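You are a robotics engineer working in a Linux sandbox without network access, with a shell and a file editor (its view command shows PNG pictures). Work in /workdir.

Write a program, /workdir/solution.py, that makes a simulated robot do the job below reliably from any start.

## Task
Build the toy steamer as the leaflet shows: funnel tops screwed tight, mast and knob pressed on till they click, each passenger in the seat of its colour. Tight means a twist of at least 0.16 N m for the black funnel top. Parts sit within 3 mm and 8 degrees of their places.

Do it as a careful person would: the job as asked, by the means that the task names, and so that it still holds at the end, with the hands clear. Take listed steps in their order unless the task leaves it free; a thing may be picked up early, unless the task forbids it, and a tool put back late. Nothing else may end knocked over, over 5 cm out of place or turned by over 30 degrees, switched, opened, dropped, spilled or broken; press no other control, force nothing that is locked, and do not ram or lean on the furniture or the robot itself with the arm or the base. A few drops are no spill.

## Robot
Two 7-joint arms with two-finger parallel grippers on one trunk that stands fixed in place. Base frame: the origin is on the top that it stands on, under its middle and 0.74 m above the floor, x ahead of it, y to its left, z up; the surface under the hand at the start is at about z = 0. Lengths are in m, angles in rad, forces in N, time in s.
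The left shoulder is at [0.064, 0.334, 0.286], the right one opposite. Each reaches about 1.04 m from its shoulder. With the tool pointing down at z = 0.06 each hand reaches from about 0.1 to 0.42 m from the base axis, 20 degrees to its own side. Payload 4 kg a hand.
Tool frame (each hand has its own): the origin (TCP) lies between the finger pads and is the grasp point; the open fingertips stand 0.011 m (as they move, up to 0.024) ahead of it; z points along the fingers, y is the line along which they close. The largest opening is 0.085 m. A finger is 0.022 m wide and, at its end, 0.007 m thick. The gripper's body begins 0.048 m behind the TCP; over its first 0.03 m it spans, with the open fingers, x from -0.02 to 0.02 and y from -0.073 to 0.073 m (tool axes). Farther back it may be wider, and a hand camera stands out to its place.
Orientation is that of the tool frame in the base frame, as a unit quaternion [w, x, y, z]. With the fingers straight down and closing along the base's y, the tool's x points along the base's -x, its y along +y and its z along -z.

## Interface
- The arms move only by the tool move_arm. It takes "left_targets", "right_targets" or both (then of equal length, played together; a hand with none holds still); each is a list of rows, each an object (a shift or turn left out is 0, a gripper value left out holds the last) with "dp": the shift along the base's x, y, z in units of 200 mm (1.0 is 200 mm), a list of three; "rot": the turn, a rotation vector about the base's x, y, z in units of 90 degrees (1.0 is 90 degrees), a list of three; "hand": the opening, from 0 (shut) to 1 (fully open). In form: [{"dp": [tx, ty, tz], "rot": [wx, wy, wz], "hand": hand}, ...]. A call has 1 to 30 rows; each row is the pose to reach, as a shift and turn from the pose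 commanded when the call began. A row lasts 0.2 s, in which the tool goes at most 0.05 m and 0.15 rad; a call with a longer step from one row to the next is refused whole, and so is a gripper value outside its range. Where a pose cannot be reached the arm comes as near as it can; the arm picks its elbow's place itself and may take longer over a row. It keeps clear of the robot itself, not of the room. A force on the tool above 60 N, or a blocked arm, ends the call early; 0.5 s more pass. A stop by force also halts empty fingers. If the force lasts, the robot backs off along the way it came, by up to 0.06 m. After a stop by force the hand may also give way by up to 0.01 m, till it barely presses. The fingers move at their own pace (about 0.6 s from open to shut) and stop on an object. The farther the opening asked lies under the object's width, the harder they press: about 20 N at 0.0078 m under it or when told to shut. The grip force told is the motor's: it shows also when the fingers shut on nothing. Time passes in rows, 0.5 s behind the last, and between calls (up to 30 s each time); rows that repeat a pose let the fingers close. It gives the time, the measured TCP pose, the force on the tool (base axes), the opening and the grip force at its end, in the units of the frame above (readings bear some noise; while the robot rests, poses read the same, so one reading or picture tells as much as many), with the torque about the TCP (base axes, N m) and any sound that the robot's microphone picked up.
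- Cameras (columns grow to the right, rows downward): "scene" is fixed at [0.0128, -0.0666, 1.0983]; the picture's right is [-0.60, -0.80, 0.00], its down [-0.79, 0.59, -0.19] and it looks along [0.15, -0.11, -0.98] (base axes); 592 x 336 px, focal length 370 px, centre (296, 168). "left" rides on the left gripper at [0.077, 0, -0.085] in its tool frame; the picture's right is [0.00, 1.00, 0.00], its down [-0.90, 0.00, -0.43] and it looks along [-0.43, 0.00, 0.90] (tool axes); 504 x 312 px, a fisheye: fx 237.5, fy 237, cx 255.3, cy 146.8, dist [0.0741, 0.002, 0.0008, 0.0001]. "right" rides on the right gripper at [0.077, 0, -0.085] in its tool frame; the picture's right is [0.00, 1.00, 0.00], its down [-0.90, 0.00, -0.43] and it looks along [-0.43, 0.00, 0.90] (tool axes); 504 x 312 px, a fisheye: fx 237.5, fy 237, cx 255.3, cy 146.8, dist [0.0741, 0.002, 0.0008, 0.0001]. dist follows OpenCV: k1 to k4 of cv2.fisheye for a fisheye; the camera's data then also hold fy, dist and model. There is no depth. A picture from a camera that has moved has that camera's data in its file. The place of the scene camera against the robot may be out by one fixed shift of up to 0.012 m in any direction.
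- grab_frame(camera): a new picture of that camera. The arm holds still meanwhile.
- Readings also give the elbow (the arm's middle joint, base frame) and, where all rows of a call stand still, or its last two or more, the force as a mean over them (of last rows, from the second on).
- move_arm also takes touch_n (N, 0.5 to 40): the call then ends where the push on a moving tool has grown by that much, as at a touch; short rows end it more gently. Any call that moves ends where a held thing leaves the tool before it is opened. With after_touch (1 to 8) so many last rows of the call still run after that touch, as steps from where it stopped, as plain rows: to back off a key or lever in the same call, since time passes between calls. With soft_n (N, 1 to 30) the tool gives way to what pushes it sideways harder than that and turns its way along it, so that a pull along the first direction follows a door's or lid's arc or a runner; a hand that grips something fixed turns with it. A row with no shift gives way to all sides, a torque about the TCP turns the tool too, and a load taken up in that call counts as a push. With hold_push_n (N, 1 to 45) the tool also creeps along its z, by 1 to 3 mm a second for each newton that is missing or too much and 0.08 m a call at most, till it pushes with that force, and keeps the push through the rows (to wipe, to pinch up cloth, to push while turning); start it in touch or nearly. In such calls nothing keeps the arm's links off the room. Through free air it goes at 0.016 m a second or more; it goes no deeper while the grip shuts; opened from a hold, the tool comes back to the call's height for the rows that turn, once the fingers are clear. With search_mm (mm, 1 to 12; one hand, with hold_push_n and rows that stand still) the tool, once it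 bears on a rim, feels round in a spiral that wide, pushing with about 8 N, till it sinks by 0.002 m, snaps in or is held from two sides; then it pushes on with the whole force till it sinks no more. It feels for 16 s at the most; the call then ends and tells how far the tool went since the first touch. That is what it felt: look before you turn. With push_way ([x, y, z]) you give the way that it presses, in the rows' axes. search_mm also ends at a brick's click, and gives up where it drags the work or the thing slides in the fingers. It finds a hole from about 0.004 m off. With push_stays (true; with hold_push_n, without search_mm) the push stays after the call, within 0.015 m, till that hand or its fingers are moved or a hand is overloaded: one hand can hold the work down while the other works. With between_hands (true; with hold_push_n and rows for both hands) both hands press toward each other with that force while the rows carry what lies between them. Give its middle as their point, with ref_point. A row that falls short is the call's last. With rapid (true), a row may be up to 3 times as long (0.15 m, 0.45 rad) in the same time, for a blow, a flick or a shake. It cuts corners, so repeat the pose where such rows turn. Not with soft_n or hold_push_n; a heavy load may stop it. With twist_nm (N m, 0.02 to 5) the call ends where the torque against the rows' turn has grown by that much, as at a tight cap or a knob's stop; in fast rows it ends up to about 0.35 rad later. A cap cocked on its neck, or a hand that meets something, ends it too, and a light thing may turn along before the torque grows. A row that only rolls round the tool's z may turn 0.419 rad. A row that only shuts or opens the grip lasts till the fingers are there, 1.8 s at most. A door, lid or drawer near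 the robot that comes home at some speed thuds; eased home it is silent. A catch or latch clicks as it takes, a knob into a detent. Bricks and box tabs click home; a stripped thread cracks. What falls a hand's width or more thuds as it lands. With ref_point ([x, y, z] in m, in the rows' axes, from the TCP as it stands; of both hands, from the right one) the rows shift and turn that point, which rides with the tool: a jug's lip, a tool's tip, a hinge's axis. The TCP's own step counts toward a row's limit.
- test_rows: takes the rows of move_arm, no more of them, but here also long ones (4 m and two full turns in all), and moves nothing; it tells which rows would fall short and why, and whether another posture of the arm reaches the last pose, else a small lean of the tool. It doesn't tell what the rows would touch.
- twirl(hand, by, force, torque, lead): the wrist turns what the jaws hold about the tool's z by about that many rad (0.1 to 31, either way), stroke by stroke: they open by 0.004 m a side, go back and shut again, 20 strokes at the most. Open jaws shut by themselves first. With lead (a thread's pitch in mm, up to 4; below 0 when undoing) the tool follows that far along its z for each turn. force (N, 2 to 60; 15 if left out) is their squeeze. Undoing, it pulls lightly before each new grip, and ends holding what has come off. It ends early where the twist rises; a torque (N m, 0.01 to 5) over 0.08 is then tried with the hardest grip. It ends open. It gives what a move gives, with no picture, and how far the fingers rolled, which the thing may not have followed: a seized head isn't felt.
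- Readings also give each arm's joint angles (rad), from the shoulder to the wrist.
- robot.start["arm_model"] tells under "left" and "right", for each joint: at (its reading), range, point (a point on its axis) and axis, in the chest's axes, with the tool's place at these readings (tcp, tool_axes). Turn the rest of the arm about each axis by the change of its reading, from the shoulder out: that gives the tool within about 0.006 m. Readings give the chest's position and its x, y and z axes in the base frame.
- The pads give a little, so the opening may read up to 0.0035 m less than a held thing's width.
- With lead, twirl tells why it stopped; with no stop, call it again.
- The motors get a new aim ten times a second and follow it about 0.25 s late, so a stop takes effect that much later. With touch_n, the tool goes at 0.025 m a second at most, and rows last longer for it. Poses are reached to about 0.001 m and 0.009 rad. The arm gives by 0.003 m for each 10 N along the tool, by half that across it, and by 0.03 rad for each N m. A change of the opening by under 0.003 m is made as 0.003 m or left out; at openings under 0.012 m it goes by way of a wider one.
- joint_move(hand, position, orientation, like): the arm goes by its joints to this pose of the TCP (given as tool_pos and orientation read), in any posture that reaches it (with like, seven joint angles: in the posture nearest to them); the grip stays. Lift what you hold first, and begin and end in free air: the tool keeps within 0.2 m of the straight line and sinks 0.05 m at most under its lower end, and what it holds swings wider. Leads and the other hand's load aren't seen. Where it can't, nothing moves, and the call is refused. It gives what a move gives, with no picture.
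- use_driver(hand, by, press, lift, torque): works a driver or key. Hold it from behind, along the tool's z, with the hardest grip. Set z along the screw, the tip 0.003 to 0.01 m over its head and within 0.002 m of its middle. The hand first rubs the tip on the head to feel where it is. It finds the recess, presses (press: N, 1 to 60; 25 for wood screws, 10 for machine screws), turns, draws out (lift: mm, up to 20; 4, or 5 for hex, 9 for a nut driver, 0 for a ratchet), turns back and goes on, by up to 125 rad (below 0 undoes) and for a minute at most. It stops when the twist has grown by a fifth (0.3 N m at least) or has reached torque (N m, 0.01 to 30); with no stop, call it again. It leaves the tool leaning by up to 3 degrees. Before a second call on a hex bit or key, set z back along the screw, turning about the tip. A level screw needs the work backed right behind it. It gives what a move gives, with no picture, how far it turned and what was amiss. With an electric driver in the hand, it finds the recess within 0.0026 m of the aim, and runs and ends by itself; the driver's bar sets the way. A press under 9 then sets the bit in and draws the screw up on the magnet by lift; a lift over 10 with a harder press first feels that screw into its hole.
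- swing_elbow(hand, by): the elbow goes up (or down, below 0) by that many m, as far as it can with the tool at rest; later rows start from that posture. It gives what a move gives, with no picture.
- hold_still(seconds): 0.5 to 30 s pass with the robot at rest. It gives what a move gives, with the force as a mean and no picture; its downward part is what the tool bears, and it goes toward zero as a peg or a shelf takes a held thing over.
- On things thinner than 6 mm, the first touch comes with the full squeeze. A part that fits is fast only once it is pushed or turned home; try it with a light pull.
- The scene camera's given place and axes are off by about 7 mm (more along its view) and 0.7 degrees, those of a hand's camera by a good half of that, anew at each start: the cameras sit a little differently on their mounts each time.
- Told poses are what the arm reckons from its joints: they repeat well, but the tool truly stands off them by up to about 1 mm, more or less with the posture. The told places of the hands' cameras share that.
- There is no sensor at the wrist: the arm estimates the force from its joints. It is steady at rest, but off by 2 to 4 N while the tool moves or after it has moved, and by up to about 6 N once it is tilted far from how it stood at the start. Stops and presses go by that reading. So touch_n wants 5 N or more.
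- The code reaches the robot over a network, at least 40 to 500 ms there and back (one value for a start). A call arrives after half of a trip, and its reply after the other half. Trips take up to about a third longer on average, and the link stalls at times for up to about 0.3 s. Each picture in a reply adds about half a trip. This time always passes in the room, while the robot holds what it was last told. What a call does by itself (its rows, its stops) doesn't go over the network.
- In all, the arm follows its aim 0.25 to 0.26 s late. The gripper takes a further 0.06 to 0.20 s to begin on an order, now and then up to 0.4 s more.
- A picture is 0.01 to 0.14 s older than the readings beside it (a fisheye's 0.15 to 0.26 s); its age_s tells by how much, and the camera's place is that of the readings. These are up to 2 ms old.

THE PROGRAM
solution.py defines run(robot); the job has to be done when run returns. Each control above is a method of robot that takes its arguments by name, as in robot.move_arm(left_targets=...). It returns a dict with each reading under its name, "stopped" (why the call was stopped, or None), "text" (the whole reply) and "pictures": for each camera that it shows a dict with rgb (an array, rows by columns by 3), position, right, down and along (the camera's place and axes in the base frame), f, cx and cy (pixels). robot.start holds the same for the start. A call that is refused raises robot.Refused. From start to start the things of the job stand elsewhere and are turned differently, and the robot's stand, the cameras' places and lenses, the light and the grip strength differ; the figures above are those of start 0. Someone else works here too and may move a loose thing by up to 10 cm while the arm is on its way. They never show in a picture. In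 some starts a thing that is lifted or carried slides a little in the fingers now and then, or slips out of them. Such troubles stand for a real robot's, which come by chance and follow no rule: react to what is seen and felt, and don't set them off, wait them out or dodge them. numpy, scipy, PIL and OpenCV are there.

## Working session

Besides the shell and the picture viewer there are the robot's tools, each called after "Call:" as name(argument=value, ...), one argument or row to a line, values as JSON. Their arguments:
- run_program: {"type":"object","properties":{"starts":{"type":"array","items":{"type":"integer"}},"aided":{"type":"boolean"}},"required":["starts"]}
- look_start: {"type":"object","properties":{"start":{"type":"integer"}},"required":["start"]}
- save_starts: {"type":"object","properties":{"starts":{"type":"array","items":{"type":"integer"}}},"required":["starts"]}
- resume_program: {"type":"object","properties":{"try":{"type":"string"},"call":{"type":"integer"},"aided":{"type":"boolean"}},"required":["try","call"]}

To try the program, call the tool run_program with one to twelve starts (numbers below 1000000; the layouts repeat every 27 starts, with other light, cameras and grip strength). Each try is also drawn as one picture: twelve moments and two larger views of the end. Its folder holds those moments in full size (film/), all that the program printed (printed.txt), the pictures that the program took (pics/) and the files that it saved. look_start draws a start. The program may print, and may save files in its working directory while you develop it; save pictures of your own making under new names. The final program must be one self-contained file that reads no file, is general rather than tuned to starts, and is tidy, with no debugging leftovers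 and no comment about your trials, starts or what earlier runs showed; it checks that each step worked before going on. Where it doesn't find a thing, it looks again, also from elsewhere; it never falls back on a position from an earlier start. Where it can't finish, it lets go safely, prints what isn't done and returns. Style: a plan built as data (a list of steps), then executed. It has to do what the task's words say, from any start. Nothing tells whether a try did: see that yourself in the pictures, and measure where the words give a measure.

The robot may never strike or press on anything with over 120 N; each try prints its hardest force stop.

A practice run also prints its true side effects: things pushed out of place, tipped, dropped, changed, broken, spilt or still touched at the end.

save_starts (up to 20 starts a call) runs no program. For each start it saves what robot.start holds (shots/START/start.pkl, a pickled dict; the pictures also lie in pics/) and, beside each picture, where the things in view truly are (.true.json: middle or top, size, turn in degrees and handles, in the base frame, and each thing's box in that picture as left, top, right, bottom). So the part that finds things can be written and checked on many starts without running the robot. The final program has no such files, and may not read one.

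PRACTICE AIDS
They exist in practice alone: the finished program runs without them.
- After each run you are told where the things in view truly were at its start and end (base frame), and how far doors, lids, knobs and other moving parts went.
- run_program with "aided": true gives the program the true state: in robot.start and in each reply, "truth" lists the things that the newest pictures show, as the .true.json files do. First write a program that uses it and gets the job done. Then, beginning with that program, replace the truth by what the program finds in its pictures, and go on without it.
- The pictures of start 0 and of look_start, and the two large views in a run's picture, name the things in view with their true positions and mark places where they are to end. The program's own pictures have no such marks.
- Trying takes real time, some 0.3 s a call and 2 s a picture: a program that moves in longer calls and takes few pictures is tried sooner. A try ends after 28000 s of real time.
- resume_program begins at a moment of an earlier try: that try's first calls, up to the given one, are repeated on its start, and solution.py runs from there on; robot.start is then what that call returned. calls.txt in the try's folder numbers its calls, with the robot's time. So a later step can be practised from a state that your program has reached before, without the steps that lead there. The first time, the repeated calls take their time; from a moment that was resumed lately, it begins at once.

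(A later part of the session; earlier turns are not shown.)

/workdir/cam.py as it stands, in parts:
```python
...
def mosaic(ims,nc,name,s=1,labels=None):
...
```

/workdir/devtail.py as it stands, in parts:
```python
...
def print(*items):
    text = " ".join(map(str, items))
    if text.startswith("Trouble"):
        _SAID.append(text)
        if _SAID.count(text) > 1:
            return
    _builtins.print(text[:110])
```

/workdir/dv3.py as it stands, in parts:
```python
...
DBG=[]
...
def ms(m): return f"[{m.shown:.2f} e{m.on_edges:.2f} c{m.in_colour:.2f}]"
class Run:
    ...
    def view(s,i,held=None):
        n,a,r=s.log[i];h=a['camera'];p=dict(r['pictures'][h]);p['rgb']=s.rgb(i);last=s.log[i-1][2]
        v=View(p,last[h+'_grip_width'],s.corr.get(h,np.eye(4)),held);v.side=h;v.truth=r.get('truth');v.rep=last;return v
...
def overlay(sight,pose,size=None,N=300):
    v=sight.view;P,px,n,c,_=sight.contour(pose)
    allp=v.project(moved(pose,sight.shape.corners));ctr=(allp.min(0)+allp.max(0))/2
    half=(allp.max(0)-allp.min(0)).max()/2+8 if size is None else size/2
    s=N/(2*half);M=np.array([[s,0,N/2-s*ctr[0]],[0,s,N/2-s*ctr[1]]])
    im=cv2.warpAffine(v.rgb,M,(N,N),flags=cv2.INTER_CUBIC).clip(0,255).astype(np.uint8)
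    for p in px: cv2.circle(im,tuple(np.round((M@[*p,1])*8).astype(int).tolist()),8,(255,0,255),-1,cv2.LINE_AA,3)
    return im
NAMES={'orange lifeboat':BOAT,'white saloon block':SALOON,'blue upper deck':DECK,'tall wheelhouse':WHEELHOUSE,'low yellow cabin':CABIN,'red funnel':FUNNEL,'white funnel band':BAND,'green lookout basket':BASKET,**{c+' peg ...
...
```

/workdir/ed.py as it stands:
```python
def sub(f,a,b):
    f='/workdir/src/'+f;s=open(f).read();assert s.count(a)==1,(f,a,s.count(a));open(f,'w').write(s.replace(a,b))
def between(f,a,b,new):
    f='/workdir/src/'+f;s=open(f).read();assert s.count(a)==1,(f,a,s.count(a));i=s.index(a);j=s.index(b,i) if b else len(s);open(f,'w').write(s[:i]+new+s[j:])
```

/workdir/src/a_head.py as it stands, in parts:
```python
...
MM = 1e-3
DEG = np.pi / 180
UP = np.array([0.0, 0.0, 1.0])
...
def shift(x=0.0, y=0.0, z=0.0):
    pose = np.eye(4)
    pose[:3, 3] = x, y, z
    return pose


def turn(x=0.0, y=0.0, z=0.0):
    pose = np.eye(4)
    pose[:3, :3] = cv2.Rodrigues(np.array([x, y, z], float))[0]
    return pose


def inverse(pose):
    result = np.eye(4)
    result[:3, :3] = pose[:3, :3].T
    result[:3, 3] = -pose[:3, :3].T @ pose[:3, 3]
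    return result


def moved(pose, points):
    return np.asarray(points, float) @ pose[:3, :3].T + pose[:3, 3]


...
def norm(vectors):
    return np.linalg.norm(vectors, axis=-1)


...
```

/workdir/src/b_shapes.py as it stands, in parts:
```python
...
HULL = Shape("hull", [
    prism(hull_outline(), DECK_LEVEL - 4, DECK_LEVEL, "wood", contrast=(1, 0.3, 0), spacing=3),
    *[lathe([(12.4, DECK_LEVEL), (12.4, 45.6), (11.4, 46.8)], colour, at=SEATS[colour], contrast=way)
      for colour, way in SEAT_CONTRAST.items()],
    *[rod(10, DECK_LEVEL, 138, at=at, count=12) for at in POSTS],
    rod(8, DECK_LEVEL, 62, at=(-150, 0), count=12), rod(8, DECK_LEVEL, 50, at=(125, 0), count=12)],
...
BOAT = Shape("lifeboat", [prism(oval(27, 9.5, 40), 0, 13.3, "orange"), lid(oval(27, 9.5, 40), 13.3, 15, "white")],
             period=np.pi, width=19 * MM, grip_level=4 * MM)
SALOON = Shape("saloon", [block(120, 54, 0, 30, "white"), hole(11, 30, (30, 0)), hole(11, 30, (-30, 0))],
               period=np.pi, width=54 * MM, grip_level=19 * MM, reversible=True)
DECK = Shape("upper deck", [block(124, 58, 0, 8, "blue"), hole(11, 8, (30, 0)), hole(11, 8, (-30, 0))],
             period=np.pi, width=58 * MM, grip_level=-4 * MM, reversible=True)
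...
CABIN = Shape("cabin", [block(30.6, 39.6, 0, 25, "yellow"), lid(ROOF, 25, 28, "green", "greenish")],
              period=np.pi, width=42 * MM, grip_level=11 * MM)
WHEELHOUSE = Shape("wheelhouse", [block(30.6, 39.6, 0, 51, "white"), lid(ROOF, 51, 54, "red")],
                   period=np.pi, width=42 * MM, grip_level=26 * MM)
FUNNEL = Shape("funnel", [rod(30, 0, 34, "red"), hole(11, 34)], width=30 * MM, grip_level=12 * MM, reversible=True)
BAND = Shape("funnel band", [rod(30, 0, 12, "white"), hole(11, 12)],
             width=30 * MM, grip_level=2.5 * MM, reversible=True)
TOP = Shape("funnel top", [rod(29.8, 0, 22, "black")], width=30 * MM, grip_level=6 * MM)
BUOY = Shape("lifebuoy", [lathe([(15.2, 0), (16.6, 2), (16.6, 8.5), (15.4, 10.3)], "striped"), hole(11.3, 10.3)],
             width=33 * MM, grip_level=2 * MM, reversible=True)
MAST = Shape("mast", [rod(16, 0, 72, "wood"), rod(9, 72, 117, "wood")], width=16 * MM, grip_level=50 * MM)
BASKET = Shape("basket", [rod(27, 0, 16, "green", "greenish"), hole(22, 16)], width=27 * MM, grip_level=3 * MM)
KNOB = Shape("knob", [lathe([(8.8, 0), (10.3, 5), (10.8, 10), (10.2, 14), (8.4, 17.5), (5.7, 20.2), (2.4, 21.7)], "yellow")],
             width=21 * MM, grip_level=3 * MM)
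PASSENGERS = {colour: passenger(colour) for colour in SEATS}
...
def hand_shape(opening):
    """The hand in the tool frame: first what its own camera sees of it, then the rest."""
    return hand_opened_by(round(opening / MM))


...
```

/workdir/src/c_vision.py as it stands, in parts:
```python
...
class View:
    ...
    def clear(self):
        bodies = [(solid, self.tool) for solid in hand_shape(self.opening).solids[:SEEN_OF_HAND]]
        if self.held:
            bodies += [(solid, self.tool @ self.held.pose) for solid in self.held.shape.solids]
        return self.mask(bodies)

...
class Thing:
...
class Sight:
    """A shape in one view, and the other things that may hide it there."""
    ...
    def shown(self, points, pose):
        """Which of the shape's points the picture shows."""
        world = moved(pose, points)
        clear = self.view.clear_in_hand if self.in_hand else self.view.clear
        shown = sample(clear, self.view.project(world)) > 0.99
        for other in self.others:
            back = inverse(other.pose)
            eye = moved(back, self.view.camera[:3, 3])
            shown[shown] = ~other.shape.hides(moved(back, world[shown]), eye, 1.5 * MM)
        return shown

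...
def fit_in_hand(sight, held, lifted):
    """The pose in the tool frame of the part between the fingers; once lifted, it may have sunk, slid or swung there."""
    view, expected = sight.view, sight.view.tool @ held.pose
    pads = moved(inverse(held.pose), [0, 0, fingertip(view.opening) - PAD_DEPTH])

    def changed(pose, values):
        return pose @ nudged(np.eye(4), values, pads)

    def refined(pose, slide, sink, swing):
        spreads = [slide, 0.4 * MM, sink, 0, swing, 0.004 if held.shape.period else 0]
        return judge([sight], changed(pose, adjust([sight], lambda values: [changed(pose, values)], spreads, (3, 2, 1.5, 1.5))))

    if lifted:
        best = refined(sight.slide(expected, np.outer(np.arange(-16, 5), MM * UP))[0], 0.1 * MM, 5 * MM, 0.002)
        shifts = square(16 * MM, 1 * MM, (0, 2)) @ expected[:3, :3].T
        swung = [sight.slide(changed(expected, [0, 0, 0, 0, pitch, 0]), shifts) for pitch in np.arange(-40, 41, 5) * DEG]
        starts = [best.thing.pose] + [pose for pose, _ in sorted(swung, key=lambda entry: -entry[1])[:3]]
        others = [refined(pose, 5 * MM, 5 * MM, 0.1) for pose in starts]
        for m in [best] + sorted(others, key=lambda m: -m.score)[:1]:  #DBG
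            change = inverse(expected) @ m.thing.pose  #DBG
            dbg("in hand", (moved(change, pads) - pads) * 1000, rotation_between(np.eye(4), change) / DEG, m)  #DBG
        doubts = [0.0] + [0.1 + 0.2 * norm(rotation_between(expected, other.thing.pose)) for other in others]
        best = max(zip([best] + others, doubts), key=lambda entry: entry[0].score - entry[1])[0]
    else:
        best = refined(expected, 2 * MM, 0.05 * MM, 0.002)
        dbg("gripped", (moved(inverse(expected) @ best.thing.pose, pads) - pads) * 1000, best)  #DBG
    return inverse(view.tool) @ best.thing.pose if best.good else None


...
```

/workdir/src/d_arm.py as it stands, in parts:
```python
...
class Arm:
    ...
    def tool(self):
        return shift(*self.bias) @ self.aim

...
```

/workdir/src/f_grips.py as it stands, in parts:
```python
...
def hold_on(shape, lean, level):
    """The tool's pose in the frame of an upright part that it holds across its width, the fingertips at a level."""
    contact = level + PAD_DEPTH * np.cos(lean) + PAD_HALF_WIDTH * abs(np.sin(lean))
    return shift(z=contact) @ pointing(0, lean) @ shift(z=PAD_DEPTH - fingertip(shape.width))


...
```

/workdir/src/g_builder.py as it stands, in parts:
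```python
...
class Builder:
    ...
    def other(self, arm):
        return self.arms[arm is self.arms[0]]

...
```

```bash
cd /workdir; sed -n '/===== cabin/,$p' runs/016_start25/dbg.txt | grep -v " cross \| seen \| follow " | awk '!(/in hand/ && prev ~ /in hand/) {print} {prev=$0}' | cut -c1-135 | sed 's/the force on the tool changed.*/TOUCH/' | head -230
```

```text
 178 ===== cabin (-104, 0)
 178 grip left [291.97 275.72  39.66] yaw 89.99 lean -5.00 open 66.00 cost 1.86
 178 grip left [300.35 -46.58  74.66] yaw 89.99 lean -5.00 open 66.00 cost 1.86
 184 look cabin [0.53 0.22 0.  ] [1.00 e0.92 c0.79]
 188 look cabin [0.41 0.35 0.  ] [1.00 e0.89 c0.78]
 191 shut 41.50 [ 0.05  0.28 -0.43]
 192 gripped [-0.45 -0.22 -0.01] [1.00 e0.83 c0.87]
 196 hull [ 0.46 -0.31  0.  ] -0.09 [0.39 e0.91 c0.86]
 196 in hand [ 0.06 -0.21  0.33] [-0.   -0.06 -0.08] [1.00 e0.69 c0.89]
 196 line up [ 0.09 -0.55 -0.11] [-0.06  0.   -0.01] [-0.31  0.22 -0.46]
 200 hull [-0.1  -0.41  0.  ] -0.02 [0.33 e0.89 c1.00]
 200 in hand [0.06 0.02 0.06] [-0.   -0.08 -0.03] [1.00 e0.80 c0.89]
 200 line up [ 0.15 -0.18 -0.03] [-0.08  0.    0.01] [-0.2  -0.03  0.25]
 202   >> move_arm None stopped in row 5 (left hand): TOUCH
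 202 lowered 0.29 [-0.25  0.35 -0.  ]
 206 hull [0.09 0.16 0.  ] 0.06 [0.44 e0.81 c0.77]
 206 standing [ 0.02 -0.07  0.05] [0.82 e0.80 c0.72]
 206 ===== wheelhouse (68, 0)
 206 grip right [ 452.42 -420.69   54.66] yaw 89.74 lean 5.00 open 66.00 cost 0.23
 206 grip right [ 300.7  -216.4    89.66] yaw 89.94 lean 5.00 open 66.00 cost 0.23
 211 look wheelhouse [0.09 0.4  0.  ] [1.00 e0.89 c0.76]
 215 look wheelhouse [ 0.15 -0.27  0.  ] [1.00 e0.96 c0.87]
 218 shut 41.50 [-0.07  0.16  0.35]
 219 gripped [ 0.34 -0.35  0.03] [1.00 e0.91 c0.92]
 223 hull [-0.41  0.53  0.  ] 0.04 [0.35 e0.89 c0.75]
 223 in hand [ 0.09 -0.03  0.24] [-0.    0.02  0.06] [1.00 e0.86 c0.91]
 223 line up [-0.37  0.62 -0.53] [ 0.02 -0.   -0.02] [ 0.27  0.14 -0.13]
 227 hull [0.22 0.13 0.  ] 0.03 [0.29 e0.81 c0.73]
 227 in hand [ 0.04  0.   -0.09] [-0.    0.12  0.02] [0.76 e0.83 c0.90]
 227 line up [ 0.13 -0.05  0.21] [ 0.12 -0.    0.01] [0.15 0.32 0.1 ]
 229   >> move_arm None stopped in row 5 (right hand): TOUCH
 229 lowered 0.09 [-0.08 -0.03 -0.  ]
 233 hull [-0.07  0.12  0.  ] -0.01 [0.41 e0.89 c0.56]
 233 standing [-0.04  0.    0.86] [0.72 e0.86 c0.75]
 233 ===== funnel (12, 0)
 233 grip left [228.16 193.34  42.74] yaw -45.00 lean 10.00 open 54.00 cost 0.40
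 233 grip left [ 302.01 -163.58  115.74] yaw -60.01 lean 10.00 open 54.00 cost 0.40
 238 look funnel [-0.41  0.44  0.  ] [1.00 e0.94 c0.92]
 242 look funnel [-0.46 -0.27  0.  ] [1.00 e0.95 c0.94]
 245 shut 29.90 [ 0.35  0.09 -0.54]
 246 gripped [-0.46 -0.33 -0.01] [1.00 e0.84 c0.95]
 251 hull [-0.25 -0.14  0.  ] -0.09 [0.58 e0.96 c0.76]
 251 in hand [-0.04 -0.   -0.33] [ 0.    0.04 -0.  ] [1.00 e0.74 c1.00]
 251 line up [-0.05 -0.51  0.85] [-0.04 -0.02 -0.09] [ 0.31 -0.34  0.11]
 255 hull [0.12 0.05 0.  ] 0.02 [0.56 e0.93 c0.87]
 255 in hand [-0.02  0.02  0.03] [ 0.    0.04 -0.  ] [1.00 e0.77 c1.00]
 255 line up [-0.18  0.25 -0.02] [-0.03 -0.02  0.02] [ 0.17 -0.13  0.16]
 257   >> move_arm None stopped in row 17 (left hand): TOUCH
 257 lowered -0.92 [ 0.35 -0.08 -0.  ]
 261 hull [-0.15  0.05  0.  ] -0.00 [0.66 e0.88 c0.88]
 261 standing [ 0.12  0.05 -1.56] [0.58 e0.95 c0.89]
 261 ===== funnel (-48, 0)
 261 grip left [231.11 266.09  43.5 ] yaw -15.00 lean 20.00 open 54.00 cost 0.90
 261 grip left [ 303.24 -106.13  116.5 ] yaw -60.08 lean 20.00 open 54.00 cost 0.90
 267 look funnel [-0.55  0.1   0.  ] [1.00 e0.97 c0.94]
 271 look funnel [-0.1  -0.23  0.  ] [1.00 e0.93 c0.98]
 274 shut 27.90 [-0.16  0.32 -0.33]
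 275 gripped [-0.96 -0.   -0.01] [1.00 e0.72 c0.97]
 277   >> joint_move None stopped (left hand): the held thing left the tool; the commanded pose is now the measured one
 278 TROUBLE the funnel slipped out of the fingers
 279 hunt [0.33 0.14 0.  ] ['funnel']
 286 grip left [338.7  123.71  38.16] yaw -17.40 lean 45.00 open 54.00 cost 5.49
 286 grip left [429.1  -58.74  29.16] yaw -120.08 lean -45.00 open 54.00 cost 5.49
 290 look funnel [-0.48 -0.51  0.  ] [0.94 e0.91 c0.69]
 294 look funnel [ 0.24 -0.21  0.  ] [1.00 e0.79 c0.75]
 297 shut 27.50 [-0.2  -0.01  0.01]
 298 gripped [ 0.59 -0.16 -0.01] [1.00 e0.75 c0.78]
 303   >> move_arm None stopped in row 11 (left hand): TOUCH
 305 grip left [419.57 -74.88  36.19] yaw -45.08 lean -0.01 open 54.00 cost 0.00
 305 grip left [ 300.3  -101.03  114.2 ] yaw -60.08 lean -0.00 open 54.00 cost 0.00
 310 look funnel [0.75 0.04 0.  ] [1.00 e0.95 c1.00]
 314 look funnel [-0.17 -0.05  0.  ] [1.00 e0.91 c0.95]
 317 shut 29.60 [-0.25  0.17 -0.37]
 318 gripped [ 0.65 -0.26 -0.01] [1.00 e0.74 c0.95]
 323 hull [ 0.18 -0.2   0.  ] 0.00 [0.51 e0.95 c0.75]
 323 in hand [-0.06  0.03 -0.16] [-0.  0. -0.] [1.00 e0.71 c1.00]
 323 line up [ 0.46 -0.73  0.12] [-0. -0.  0.] [-0.07  0.17 -0.1 ]
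 327 hull [ 0.11 -0.12  0.  ] 0.03 [0.46 e0.90 c0.73]
 327 in hand [-0.05  0.04  0.05] [ 0.    0.04 -0.  ] [1.00 e0.70 c1.00]
 327 line up [-0.12  0.22  0.04] [-0.03 -0.02  0.03] [ 0.17 -0.1   0.18]
 329 lowered -2.50 [ 0.19 -0.03  1.64]
 333 hull [-0.17 -0.14  0.  ] -0.01 [0.55 e0.88 c0.74]
 333 standing [ 0.11  0.08 -0.76] [0.60 e0.91 c0.88]
 333 ===== funnel band (12, 0)
 333 grip right [ 305.87 -423.43   32.57] yaw -60.00 lean 5.00 open 54.00 cost 0.10
 333 grip right [ 301.64 -160.74  139.57] yaw 29.94 lean 5.00 open 54.00 cost 0.10
 339 look funnel band [-1.21 -0.16  0.  ] [1.00 e0.92 c0.95]
 343 look funnel band [ 0.41 -0.21  0.  ] [1.00 e0.92 c0.92]
 346 shut 27.90 [-0.44  0.05 -0.54]
 347 gripped [ 1.62 -0.35 -0.01] [1.00 e0.84 c0.88]
 351 hull [-0.08 -0.03  0.  ] 0.10 [0.75 e0.96 c0.79]
 351 in hand [-0.05 -0.08  0.18] [-0.   -0.01  0.  ] [1.00 e0.69 c1.00]
 351 line up [0.04 0.63 0.01] [-0.01  0.01  0.1 ] [-0.07  0.25  0.13]
 355 hull [-0.38 -0.02  0.  ] 0.00 [0.68 e0.93 c0.82]
 355 in hand [-0.05  0.15 -0.34] [ 0.   -0.01 -0.  ] [1.00 e0.63 c1.00]
 355 line up [2.13 1.08 2.06] [-0.94  1.62  0.  ] [-0.01 -0.17 -0.09]
 357   >> move_arm None stopped in row 5 (right hand): TOUCH
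 357 lowered 21.36 [-0.94 -0.66 -0.  ]
 360 hull [ 0.15 -0.02  0.  ] -0.02 [0.65 e0.92 c0.82]
 360 in hand [ 0.01 -0.05  0.06] [0.   0.01 0.  ] [1.00 e0.80 c1.00]
 360 line up [-0.05  0.08  0.05] [ 0.01 -0.01 -0.02] [-0.34 -0.16 -0.1 ]
 362   >> move_arm None stopped in row 3 (right hand): TOUCH
 362 lowered 22.11 [ 0.01 -0.24 -0.  ]
 365 hull [0.18 0.08 0.  ] -0.02 [0.65 e0.91 c0.82]
 365 in hand [0.02 0.   0.05] [-0.    0.02  0.  ] [1.00 e0.80 c1.00]
 365 line up [-0.15 -0.05  0.27] [ 0.01 -0.01 -0.02] [-0.49 -0.54 -0.1 ]
 367   >> move_arm None stopped in row 4 (right hand): TOUCH
 367 lowered 21.14 [-0.44 -0.19 -0.  ]
 370 hull [0.07 0.05 0.  ] 0.00 [0.65 e0.91 c0.83]
 370 in hand [ 0.02 -0.    0.  ] [0.   0.02 0.  ] [1.00 e0.79 c1.00]
 370 line up [ 0.25  0.23 -0.1 ] [ 0.01 -0.01  0.  ] [-0.64 -0.09 -0.6 ]
 372   >> move_arm None stopped in row 3 (right hand): TOUCH
 372 lowered 22.33 [ 0.41  0.17 -0.  ]
 375 hull [-0.09 -0.17  0.  ] 0.03 [0.66 e0.91 c0.83]
 375 in hand [0.01 0.03 0.08] [-0.    0.02  0.  ] [1.00 e0.77 c1.00]
 375 line up [ 0.1  -0.28 -0.27] [ 0.01 -0.01  0.03] [ 0.41  0.07 -0.  ]
 377   >> move_arm None stopped in row 3 (right hand): TOUCH
 377 lowered 22.50 [ 0.12  0.25 -0.  ]
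 379 TROUBLE the funnel band did not go on
 385 grip right [ 305.07 -423.8    32.57] yaw -60.00 lean 5.00 open 54.00 cost 0.11
 385 grip right [ 301.51 -160.86  139.57] yaw 30.04 lean 5.00 open 54.00 cost 0.11
 389 look funnel band [ 4.57 -0.05  0.  ] [1.00 e0.93 c0.98]
 393 look funnel band [-0.11 -0.26  0.  ] [1.00 e0.97 c0.89]
 396 shut 27.50 [-0.12  0.02  0.16]
 397 gripped [-0.12 -0.27 -0.01] [1.00 e0.84 c0.81]
 401 hull [0.1  0.42 0.  ] 0.02 [0.77 e0.94 c0.80]
 401 in hand [-0.05 -0.11 -0.39] [ 0.   -0.01  0.  ] [1.00 e0.62 c1.00]
 401 line up [0.2  1.1  0.31] [-0.01  0.01  0.02] [ 0.36 -0.24 -0.02]
 405 hull [-0.18 -0.2   0.  ] -0.05 [0.70 e0.93 c0.83]
 405 in hand [-0.04 -0.04  0.04] [-0.   -0.01 -0.  ] [1.00 e0.64 c1.00]
 405 line up [-0.17 -0.14 -0.24] [-0.    0.01 -0.05] [-0.65 -0.13 -0.03]
 407   >> move_arm None stopped in row 9 (right hand): TOUCH
 407 lowered 0.21 [-0.18  0.   -0.  ]
 411 hull [ 0.09 -0.04  0.  ] 0.00 [0.74 e0.90 c0.80]
 411 standing [-0.07  0.11 -0.18] [0.50 e0.92 c1.00]
 411 ===== funnel band (-48, 0)
 411 grip right [ 377.7  -422.48   31.7 ] yaw -60.00 lean -0.00 open 54.00 cost 0.03
 411 grip right [ 300.21 -101.43  138.7 ] yaw 45.02 lean -0.00 open 54.00 cost 0.03
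 417 look funnel band [ 0.71 -0.04  0.  ] [1.00 e0.95 c1.00]
 421 look funnel band [-0.39  0.64  0.  ] [1.00 e0.92 c0.91]
 424 shut 27.90 [-0.12 -0.1   0.43]
 425 gripped [ 1.2  -0.35 -0.01] [1.00 e0.75 c0.87]
 429 hull [ 0.09 -0.23  0.  ] 0.03 [0.72 e0.95 c0.83]
 429 in hand [-0.04  0.08 -0.26] [-0.    0.01  0.  ] [1.00 e0.57 c1.00]
 429 line up [2.17 2.62 3.26] [-1.03  1.03  0.03] [-0.01  0.04 -0.18]
 433 hull [-0.16  0.03  0.  ] -0.02 [0.70 e0.93 c0.87]
 433 in hand [ 0.01  0.01 -0.03] [-0. -0. -0.] [1.00 e0.76 c1.00]
 433 line up [ 0.12 -0.43  0.21] [-0.    0.   -0.02] [ 0.22 -0.27  0.06]
 435 lowered -2.50 [-1.   -0.74  0.35]
 439 hull [-0.05  0.2   0.  ] -0.04 [0.75 e0.92 c0.86]
 439 standing [ 0.05 -0.04 -0.46] [0.51 e0.73 c1.00]
 439 ===== funnel top (12, 0)
 439 grip right [ 378.33 -493.87   35.2 ] yaw -15.00 lean -0.00 open 54.00 cost 0.00
 439 grip right [ 300.1  -161.44  154.2 ] yaw 29.99 lean -0.00 open 54.00 cost 0.00
 445 look funnel top [ 0.01 -0.4   0.  ] [1.00 e0.92 c0.95]
 449 look funnel top [-0.44 -0.42  0.  ] [1.00 e0.75 c1.00]
 452 shut 29.60 [ 0.09  0.23 -0.1 ]
 453 gripped [ 0.51 -0.42 -0.01] [1.00 e0.78 c1.00]
 457 hull [0.06 0.17 0.  ] 0.07 [0.80 e0.96 c0.78]
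 457 in hand [-0.04  0.02 -0.18] [-0.    0.01 -0.  ] [1.00 e0.63 c0.99]
 457 line up [0.07 0.37 0.14] [ 0.   -0.01  0.07] [-0.32  0.08  0.04]
 461 hull [ 0.06 -0.16  0.  ] 0.01 [0.71 e0.94 c0.79]
 461 in hand [-0.03 -0.05 -0.08] [-0.    0.01  0.  ] [1.00 e0.63 c0.98]
 461 line up [ 0.15 -0.46  0.27] [ 0.   -0.    0.01] [ 0.31 -0.29  0.4 ]
 463   >> move_arm None stopped in row 4 (right hand): TOUCH
 463 lowered 8.23 [ 0.16  0.07 -0.  ]
 464 twirl None 14.17 6 [ 299.89 -161.29  155.7 ] [-0.15, 0.21, 0.16]
 466   >> twirl None the twist at the wrist rose to the torque asked for
 466 twirl the twist at the wrist rose to the torque asked for 5.01 4 [ 299.79 -160.59  155.2 ] [-0.21, 0.29, 0.21]
 468   >> twirl None the twist at the wrist rose to the torque asked for
 468 twirl the twist at the wrist rose to the torque asked for 3.81 5 [ 300.39 -161.49  155.8 ] [-0.37, 0.3, 0.18]
 471 hull [-0.19  0.16  0.  ] -0.07 [0.82 e0.95 c0.80]
 471 standing [-0.   -0.08 -1.49] [0.76 e0.88 c0.95]
 471 ===== funnel top (-48, 0)
 471 grip right [ 451.95 -494.41   35.2 ] yaw -45.00 lean -0.00 open 54.00 cost 0.01
 471 grip right [ 300.05 -101.27  154.2 ] yaw 44.99 lean -0.00 open 54.00 cost 0.01
 475 look funnel top [0.16 0.62 0.  ] [1.00 e0.93 c0.98]
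 479 look funnel top [-0.43 -0.32  0.  ] [1.00 e0.78 c0.94]
 482 shut 29.90 [-0.13 -0.13 -0.42]
 483 gripped [-0.23 -0.46 -0.  ] [1.00 e0.71 c1.00]
 487 hull [ 0.35 -0.28  0.  ] -0.03 [0.72 e0.94 c0.84]
 487 in hand [-0.04 -0.13  3.28] [-0.    0.01  0.  ] [1.00 e0.63 c1.00]
 487 line up [ 0.26  0.28 -3.3 ] [ 0.   -0.   -0.03] [-0.37  0.07 -0.18]
 491 hull [-0.29 -0.26  0.  ] -0.03 [0.69 e0.93 c0.84]
 491 in hand [-0.04 -0.1  -0.08] [-0.  0.  0.] [1.00 e0.70 c1.00]
 491 line up [-0.12 -0.08 -0.  ] [ 0.   -0.   -0.03] [ 0.37 -0.21 -0.18]
 493   >> move_arm None stopped in row 4 (right hand): TOUCH
 493 lowered 7.32 [-0.21 -0.63 -0.  ]
 494 twirl None 14.17 6 [ 299.49 -101.42  150.82] [-0.37, 0.31, 0.31]
 496   >> twirl None the twist at the wrist rose to the torque asked for
 496 twirl the twist at the wrist rose to the torque asked for 5.39 5 [ 298.89 -100.92  151.62] [-0.31, 0.16, 0.14]
 498 twirl None 6.28 3 [ 298.89 -101.72  152.82] [-0.16, 0.0, 0.36]
 500   >> twirl None the twist at the wrist rose to the torque asked for
 500 twirl the twist at the wrist rose to the torque asked for 1.19 4 [ 299.39 -101.52  153.42] [-0.06, 0.27, 0.21]
 503 hull [-0.95  0.93  0.  ] 0.28 [0.72 e0.87 c0.71]
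 503 standing [-0.02  0.   -1.09] [0.76 e0.67 c0.85]
 503 ===== lifebuoy (-150, 0)
 503 grip left [226.61 127.1   33.23] yaw 30.00 lean 20.00 open 57.00 cost 1.48
 503 grip left [300.08   6.72  68.23] yaw 75.21 lean 20.00 open 57.00 cost 1.48
 508 look lifebuoy [ 3.16 -1.48  0.  ] [1.00 e0.81 c0.97]
 512 look lifebuoy [-0.24 -0.07  0.  ] [1.00 e0.78 c0.85]
 515 shut 30.30 [0.22 0.06 0.05]
 516 gripped [ 0.51 -0.34 -0.01] [1.00 e0.71 c0.81]
 520 hull [ 0.3  -0.45  0.  ] -0.17 [0.57 e0.76 c0.92]
 520 in hand [-0.02 -0.27 -0.09] [-0.   -0.01  0.  ] [1.00 e0.71 c0.85]
 520 line up [1.62 1.49 3.07] [ 2.19 -0.58 -0.17] [-0.06 -0.13 -0.25]
 524 hull [ 0.32 -0.26  0.  ] 0.03 [0.37 e0.79 c0.95]
 524 in hand [-0.01  0.03  0.24] [ 0. -0. -0.] [1.00 e0.81 c0.82]
 524 line up [0.19 0.5  0.04] [-0.    0.    0.03] [0.12 0.08 0.08]
 526   >> move_arm None stopped in row 3 (left hand): TOUCH
 526 lowered 21.04 [-0.27 -0.03 -0.  ]
 529 hull [-0.14  0.33  0.  ] 0.01 [0.38 e0.75 c0.91]
 529 in hand [ 0.02 -0.06  0.12] [ 0.    0.01 -0.  ] [1.00 e0.81 c0.82]
 529 line up [-0.1  -0.29 -0.21] [ 0.01 -0.    0.01] [-0.37  0.17 -0.3 ]
 531   >> move_arm None stopped in row 4 (left hand): TOUCH
 531 lowered 21.05 [ 0.13  0.06 -0.  ]
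 534 hull [-0.04 -0.12  0.  ] -0.02 [0.37 e0.79 c0.95]
 534 in hand [-0.    0.   -0.04] [-0.  0. -0.] [1.00 e0.80 c0.82]
 534 line up [-0.01  0.3   0.12] [ 0.   -0.   -0.02] [0.33 0.36 0.2 ]
 536   >> move_arm None stopped in row 4 (left hand): TOUCH
 536 lowered 20.83 [-0.46 -0.23 -0.  ]
 537   >> move_arm None stopped in row 3 (left hand): it sank and bears again, or is held from two sides; the commanded pose is now th
 537 felt -3.35
 541 hull [0.03 0.03 0.  ] 0.02 [0.41 e0.79 c0.87]
 541 standing [-0.12  0.03 -0.54] [0.50 e0.44 c0.87]
 543 TROUBLE the left arm cannot look there
 543 hunt [ 0.3  -0.15  0.  ] ['lifebuoy']
 551 hunt [ 0.35 -0.28  0.  ] ['lifebuoy']
 557 hunt [0.35 0.   0.  ] ['lifebuoy']
 564 hunt [ 0.1  -0.28  0.  ] ['lifebuoy']
```

```bash
cd /workdir && python slides.py 016_start{25,1,3,8} | grep -v "lost None" | cut -c1-230
```

```text
-- 016_start25
277 joint_move left lost red funnel [329.8 138.1 107.8] 0.0 stopped (left hand): the held thing left the tool; the commanded pose is now the measured one None [([0.327, 0.126, 0.019], 90, -108.0), ([0.3, -0.162, 0.095], 0, -105.0)
301 joint_move left red funnel slid [-0.41 -0.82 -0.58] tilt 90 0 lean -45
381 joint_move right white funnel band slid [ 0.17  0.81 -4.25] tilt 4 5 lean 7
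430 move_arm right white funnel band slid [ 0.15 -1.12  0.38] tilt 0 2 lean 2
521 move_arm left striped lifebuoy slid [ 0.26  0.25 -0.02] tilt 1 3 lean 18
537 move_arm left striped lifebuoy slid [-0.5  -0.7  -0.11] tilt 3 0 lean 19
-- 016_start1
284 move_arm left red funnel slid [-0.39 -0.15  0.69] tilt 0 2 lean 30
289 move_arm left red funnel slid [ 0.26 -0.23 -0.27] tilt 2 6 lean 30
293 move_arm left red funnel slid [-0.59 -0.01  0.68] tilt 6 1 lean 25
341 joint_move right white funnel band slid [ 0.1  -0.41  5.28] tilt 0 2 lean 0
-- 016_start3
270 move_arm left red funnel slid [-0.57  0.06 -0.64] tilt 1 7 lean 6
274 move_arm left red funnel slid [ 0.35 -0.15  0.65] tilt 7 3 lean 1
275 move_arm left red funnel slid [-0.34  0.93 -0.09] tilt 3 5 lean 1
284 move_arm left red funnel slid [ 0.72  0.16 -0.35] tilt 5 2 lean -3
376 move_arm right white funnel band slid [ 0.15 -0.09  0.01] tilt 0 2 lean 2
401 move_arm right white funnel band slid [0.09 0.36 0.01] tilt 0 3 lean -3
451 move_arm right white funnel band slid [ 0.05 -0.89 -0.08] tilt 0 2 lean 2
542 move_arm left striped lifebuoy slid [-1.18 -0.75  0.23] tilt 1 3 lean 16
558 move_arm left striped lifebuoy slid [-0.78  0.37 -0.81] tilt 2 0 lean 16
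-- 016_start8
399 move_arm right white funnel band slid [0.7  0.07 0.2 ] tilt 0 2 lean 2
```

```bash
cd /workdir && cat > t17.py <<'E'
exec(open('dv3.py').read())
R=Run('016_start25')
ims=[]
for ids,sh,lean in (((246,251,255),FUNNEL,10),((425,429,433),BAND,0),((483,487,491),TOP,0),((516,520,524),BUOY,20)):
    held=Thing(sh,inverse(hold_on(sh,lean*DEG,sh.grip_level)))
    v=R.view(ids[0]);held.pose=fit_in_hand(Sight(v,sh,[],True),held,False)
    for i in ids:
        v=R.view(i);ims.append(overlay(Sight(v,sh,in_hand=True),v.tool@held.pose,N=400))
mosaic(ims,3,'v/a.png',1)
E
python t17.py
```

```text
(no output)
```

View /workdir/v/a.png

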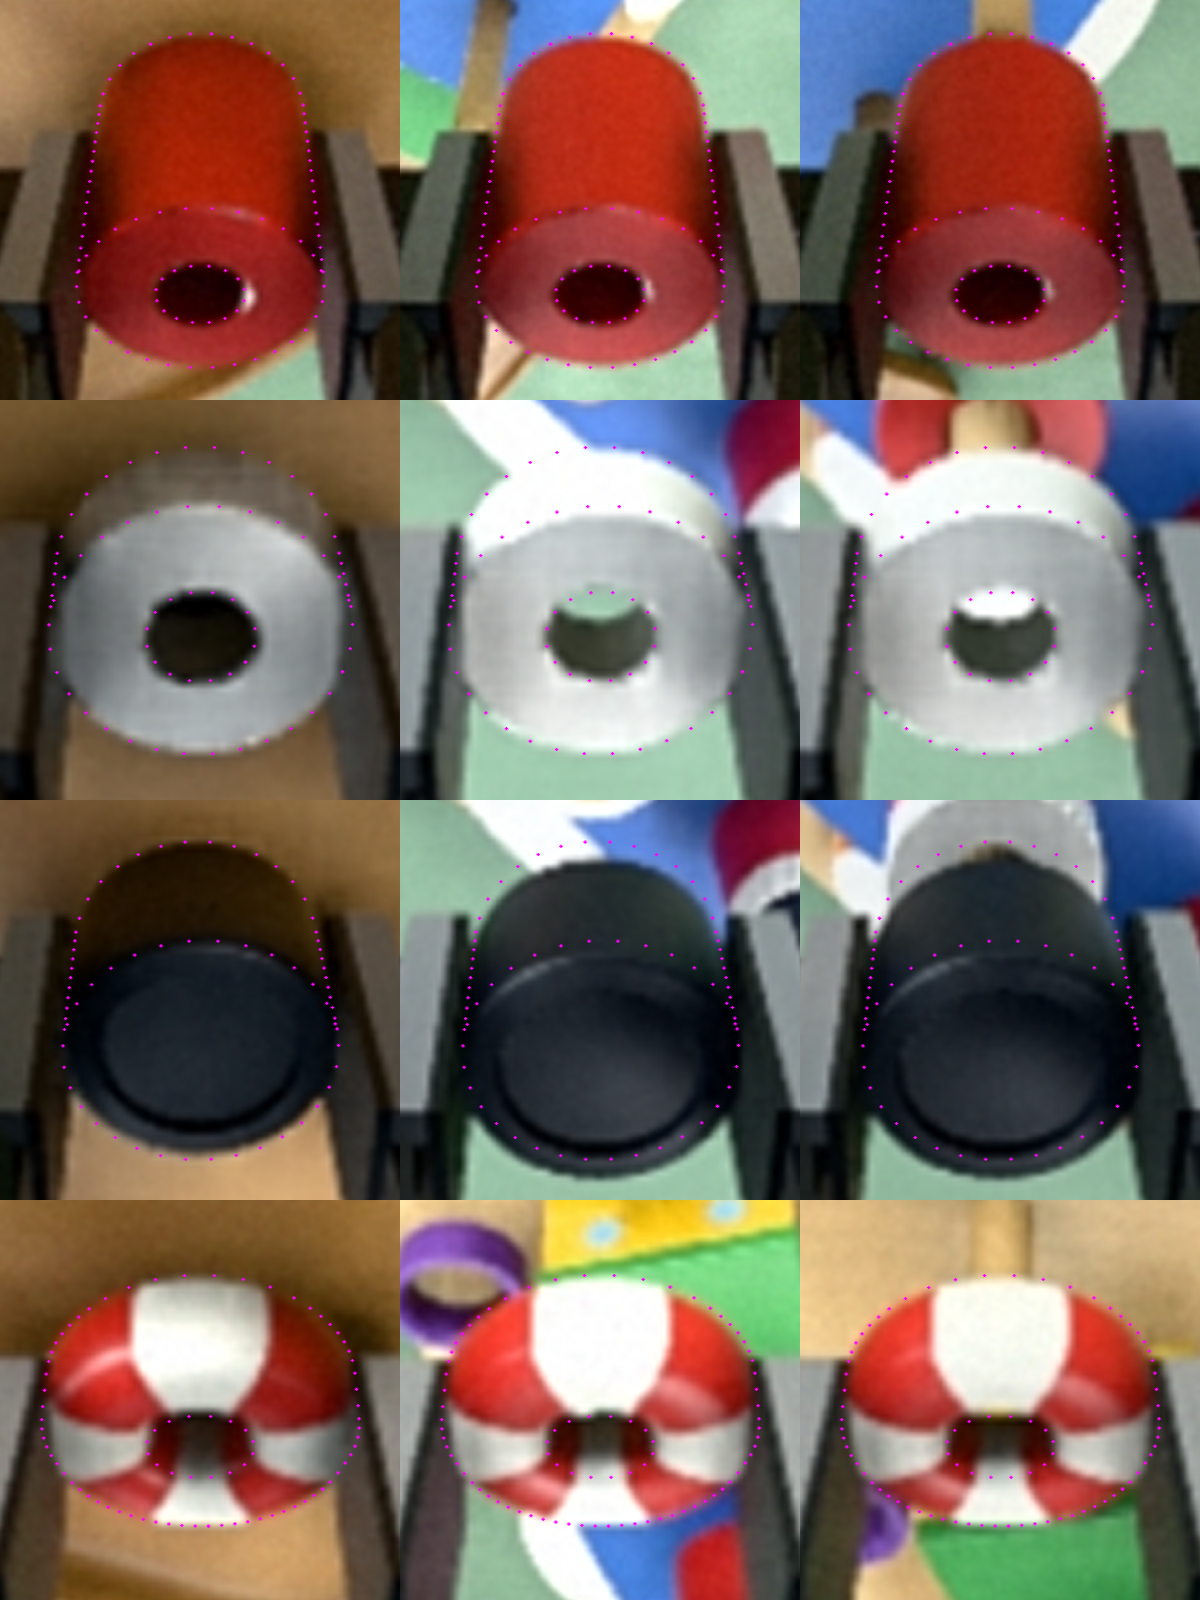

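```bash
cd /workdir && cat > ih.py <<'E'
exec(open('dv3.py').read())
ALL={s.name:s for s in [BOAT,SALOON,DECK,CABIN,WHEELHOUSE,FUNNEL,BAND,TOP,BUOY,MAST,BASKET,KNOB,*PASSENGERS.values()]}
NAMES.update({'striped lifebuoy':BUOY,'black funnel top':TOP})
def episodes(run):
    R=Run(run);eps=[];lean=None;second=False
    for l in R.dbg:
        w=l.split()
        if len(w)<2: continue
        if w[1]=='grip':
            if not second: lean=float(w[w.index('lean')+1])
            second=not second
        elif w[1]=='look': name=l.split('look ')[1].split(' [')[0]
        elif w[1]=='gripped': eps.append([ALL[name],lean,[int(w[0])]])
        elif w[1]=='in' and eps and eps[-1][2][-1]!=int(w[0]): eps[-1][2].append(int(w[0]))
    return R,[e for e in eps if abs(abs(e[1])-45)>1]
def truth_rel(v,sh):
    c=[x for x in v.truth or [] if NAMES.get(x['name']) is sh and norm(np.array(x['centre'])-v.tool[:3,3])<0.05]
    return (moved(inverse(v.tool),c[0]['centre'])*1000,c[0]['tilt']) if c else None
E
cat > t18.py <<'E'
exec(open('ih.py').read())
rows={}
for run in sys.argv[1:]:
    R,eps=episodes(run)
    for sh,lean,ids in eps:
        held=Thing(sh,inverse(hold_on(sh,lean*DEG,sh.grip_level)))
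        v=R.view(ids[0]);hull=[x for x in v.truth if 'hull' in x['name']]
        def sight(v):
            h=[x for x in v.truth if 'hull' in x['name']]
            return Sight(v,sh,[Thing(HULL,shift(*h[0]['centre'][:2])@turn(z=h[0]['yaw']*DEG))] if h else [],True)
        p=fit_in_hand(sight(v),held,False);t0=truth_rel(v,sh)
        if p is None: print(run,ids[0],sh.name,'ref bad',ms(DBG[-1][2]));continue
        held.pose=p
        for i in ids[1:3]:
            v=R.view(i);DBG.clear();p=fit_in_hand(sight(v),held,True);t=truth_rel(v,sh)
            a,b=DBG[0],DBG[1];tr=(held.pose[:3,:3].T@(t[0]-t0[0])) if t and t0 else np.full(3,np.nan)
            rows.setdefault(sh.name,[]).append([a[1][2],a[3].on_edges,b[1][0],b[1][2],b[2][1],b[3].score-a[3].score])
            if abs(a[1][2])>1.5 or b[3].score-a[3].score>0.09 or p is None or norm(tr)>1.8: print(run,i,sh.name,lean,'H1',a[1],ms(a[3]),'H2',b[1],round(b[2][1],1),ms(b[3]),'truth',tr,t and t[1])
for k,r in rows.items(): r=np.array(r);print(k,len(r),'med',np.median(r,0),'mad',np.median(abs(r-np.median(r,0)),0)*1.5)
E
python - <<'E'
from ed import *
sub('c_vision.py','''        for other in self.others:
            back = inverse(other.pose)''','''        for other in self.others + [Thing(hand_shape(self.view.opening), self.view.tool)] * self.in_hand:
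            back = inverse(other.pose)''')
sub('c_vision.py','np.arange(-16, 5), MM * UP','np.arange(-14, 15), MM * UP')
E
(python t18.py 016_start25 016_start1 > o1.txt & python t18.py 016_start3 016_start8 > o2.txt; wait); cut -c1-200 o1.txt o2.txt
```

```text
016_start25 75 lifeboat ref bad [0.00 e0.00 c0.00]
016_start25 105 lifeboat ref bad [0.00 e0.00 c0.00]
016_start25 135 saloon ref bad [0.00 e0.00 c0.00]
016_start25 163 upper deck ref bad [0.00 e0.00 c0.00]
016_start25 192 cabin ref bad [0.00 e0.00 c0.00]
016_start25 219 wheelhouse ref bad [0.00 e0.00 c0.00]
016_start25 246 funnel ref bad [0.00 e0.00 c0.00]
016_start25 275 funnel ref bad [0.00 e0.00 c0.00]
016_start25 318 funnel ref bad [0.00 e0.00 c0.00]
016_start25 347 funnel band ref bad [0.00 e0.00 c0.00]
016_start25 397 funnel band ref bad [0.00 e0.00 c0.00]
016_start25 425 funnel band ref bad [0.00 e0.00 c0.00]
016_start25 453 funnel top ref bad [0.00 e0.00 c0.00]
016_start25 483 funnel top ref bad [0.00 e0.00 c0.00]
016_start25 516 lifebuoy ref bad [0.00 e0.00 c0.00]
016_start1 66 lifeboat ref bad [0.00 e0.00 c0.00]
016_start1 96 lifeboat ref bad [0.00 e0.00 c0.00]
016_start1 126 saloon ref bad [0.00 e0.00 c0.00]
016_start1 159 upper deck ref bad [0.00 e0.00 c0.00]
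016_start1 188 cabin ref bad [0.00 e0.00 c0.00]
016_start1 216 wheelhouse ref bad [0.00 e0.00 c0.00]
016_start1 243 funnel ref bad [0.00 e0.00 c0.00]
016_start1 273 funnel ref bad [0.00 e0.00 c0.00]
016_start1 311 funnel band ref bad [0.00 e0.00 c0.00]
016_start1 339 funnel band ref bad [0.00 e0.00 c0.00]
016_start1 367 funnel top ref bad [0.00 e0.00 c0.00]
016_start3 78 lifeboat ref bad [0.00 e0.00 c0.00]
016_start3 117 lifeboat ref bad [0.00 e0.00 c0.00]
016_start3 147 saloon ref bad [0.00 e0.00 c0.00]
016_start3 175 upper deck ref bad [0.00 e0.00 c0.00]
016_start3 204 cabin ref bad [0.00 e0.00 c0.00]
016_start3 232 wheelhouse ref bad [0.00 e0.00 c0.00]
016_start3 259 funnel ref bad [0.00 e0.00 c0.00]
016_start3 311 funnel ref bad [0.00 e0.00 c0.00]
016_start3 340 funnel ref bad [0.00 e0.00 c0.00]
016_start3 367 funnel band ref bad [0.00 e0.00 c0.00]
016_start3 396 funnel band ref bad [0.00 e0.00 c0.00]
016_start3 446 funnel band ref bad [0.00 e0.00 c0.00]
016_start3 474 funnel top ref bad [0.00 e0.00 c0.00]
016_start3 506 funnel top ref bad [0.00 e0.00 c0.00]
016_start3 537 lifebuoy ref bad [0.00 e0.00 c0.00]
016_start8 78 lifeboat ref bad [0.00 e0.00 c0.00]
016_start8 108 lifeboat ref bad [0.00 e0.00 c0.00]
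016_start8 138 saloon ref bad [0.00 e0.00 c0.00]
016_start8 166 upper deck ref bad [0.00 e0.00 c0.00]
016_start8 195 cabin ref bad [0.00 e0.00 c0.00]
016_start8 222 wheelhouse ref bad [0.00 e0.00 c0.00]
016_start8 249 funnel ref bad [0.00 e0.00 c0.00]
016_start8 289 funnel ref bad [0.00 e0.00 c0.00]
016_start8 316 funnel band ref bad [0.00 e0.00 c0.00]
016_start8 366 funnel band ref bad [0.00 e0.00 c0.00]
016_start8 394 funnel band ref bad [0.00 e0.00 c0.00]
016_start8 422 funnel top ref bad [0.00 e0.00 c0.00]
016_start8 493 funnel top ref bad [0.00 e0.00 c0.00]
016_start8 513 funnel top ref bad [0.00 e0.00 c0.00]
```

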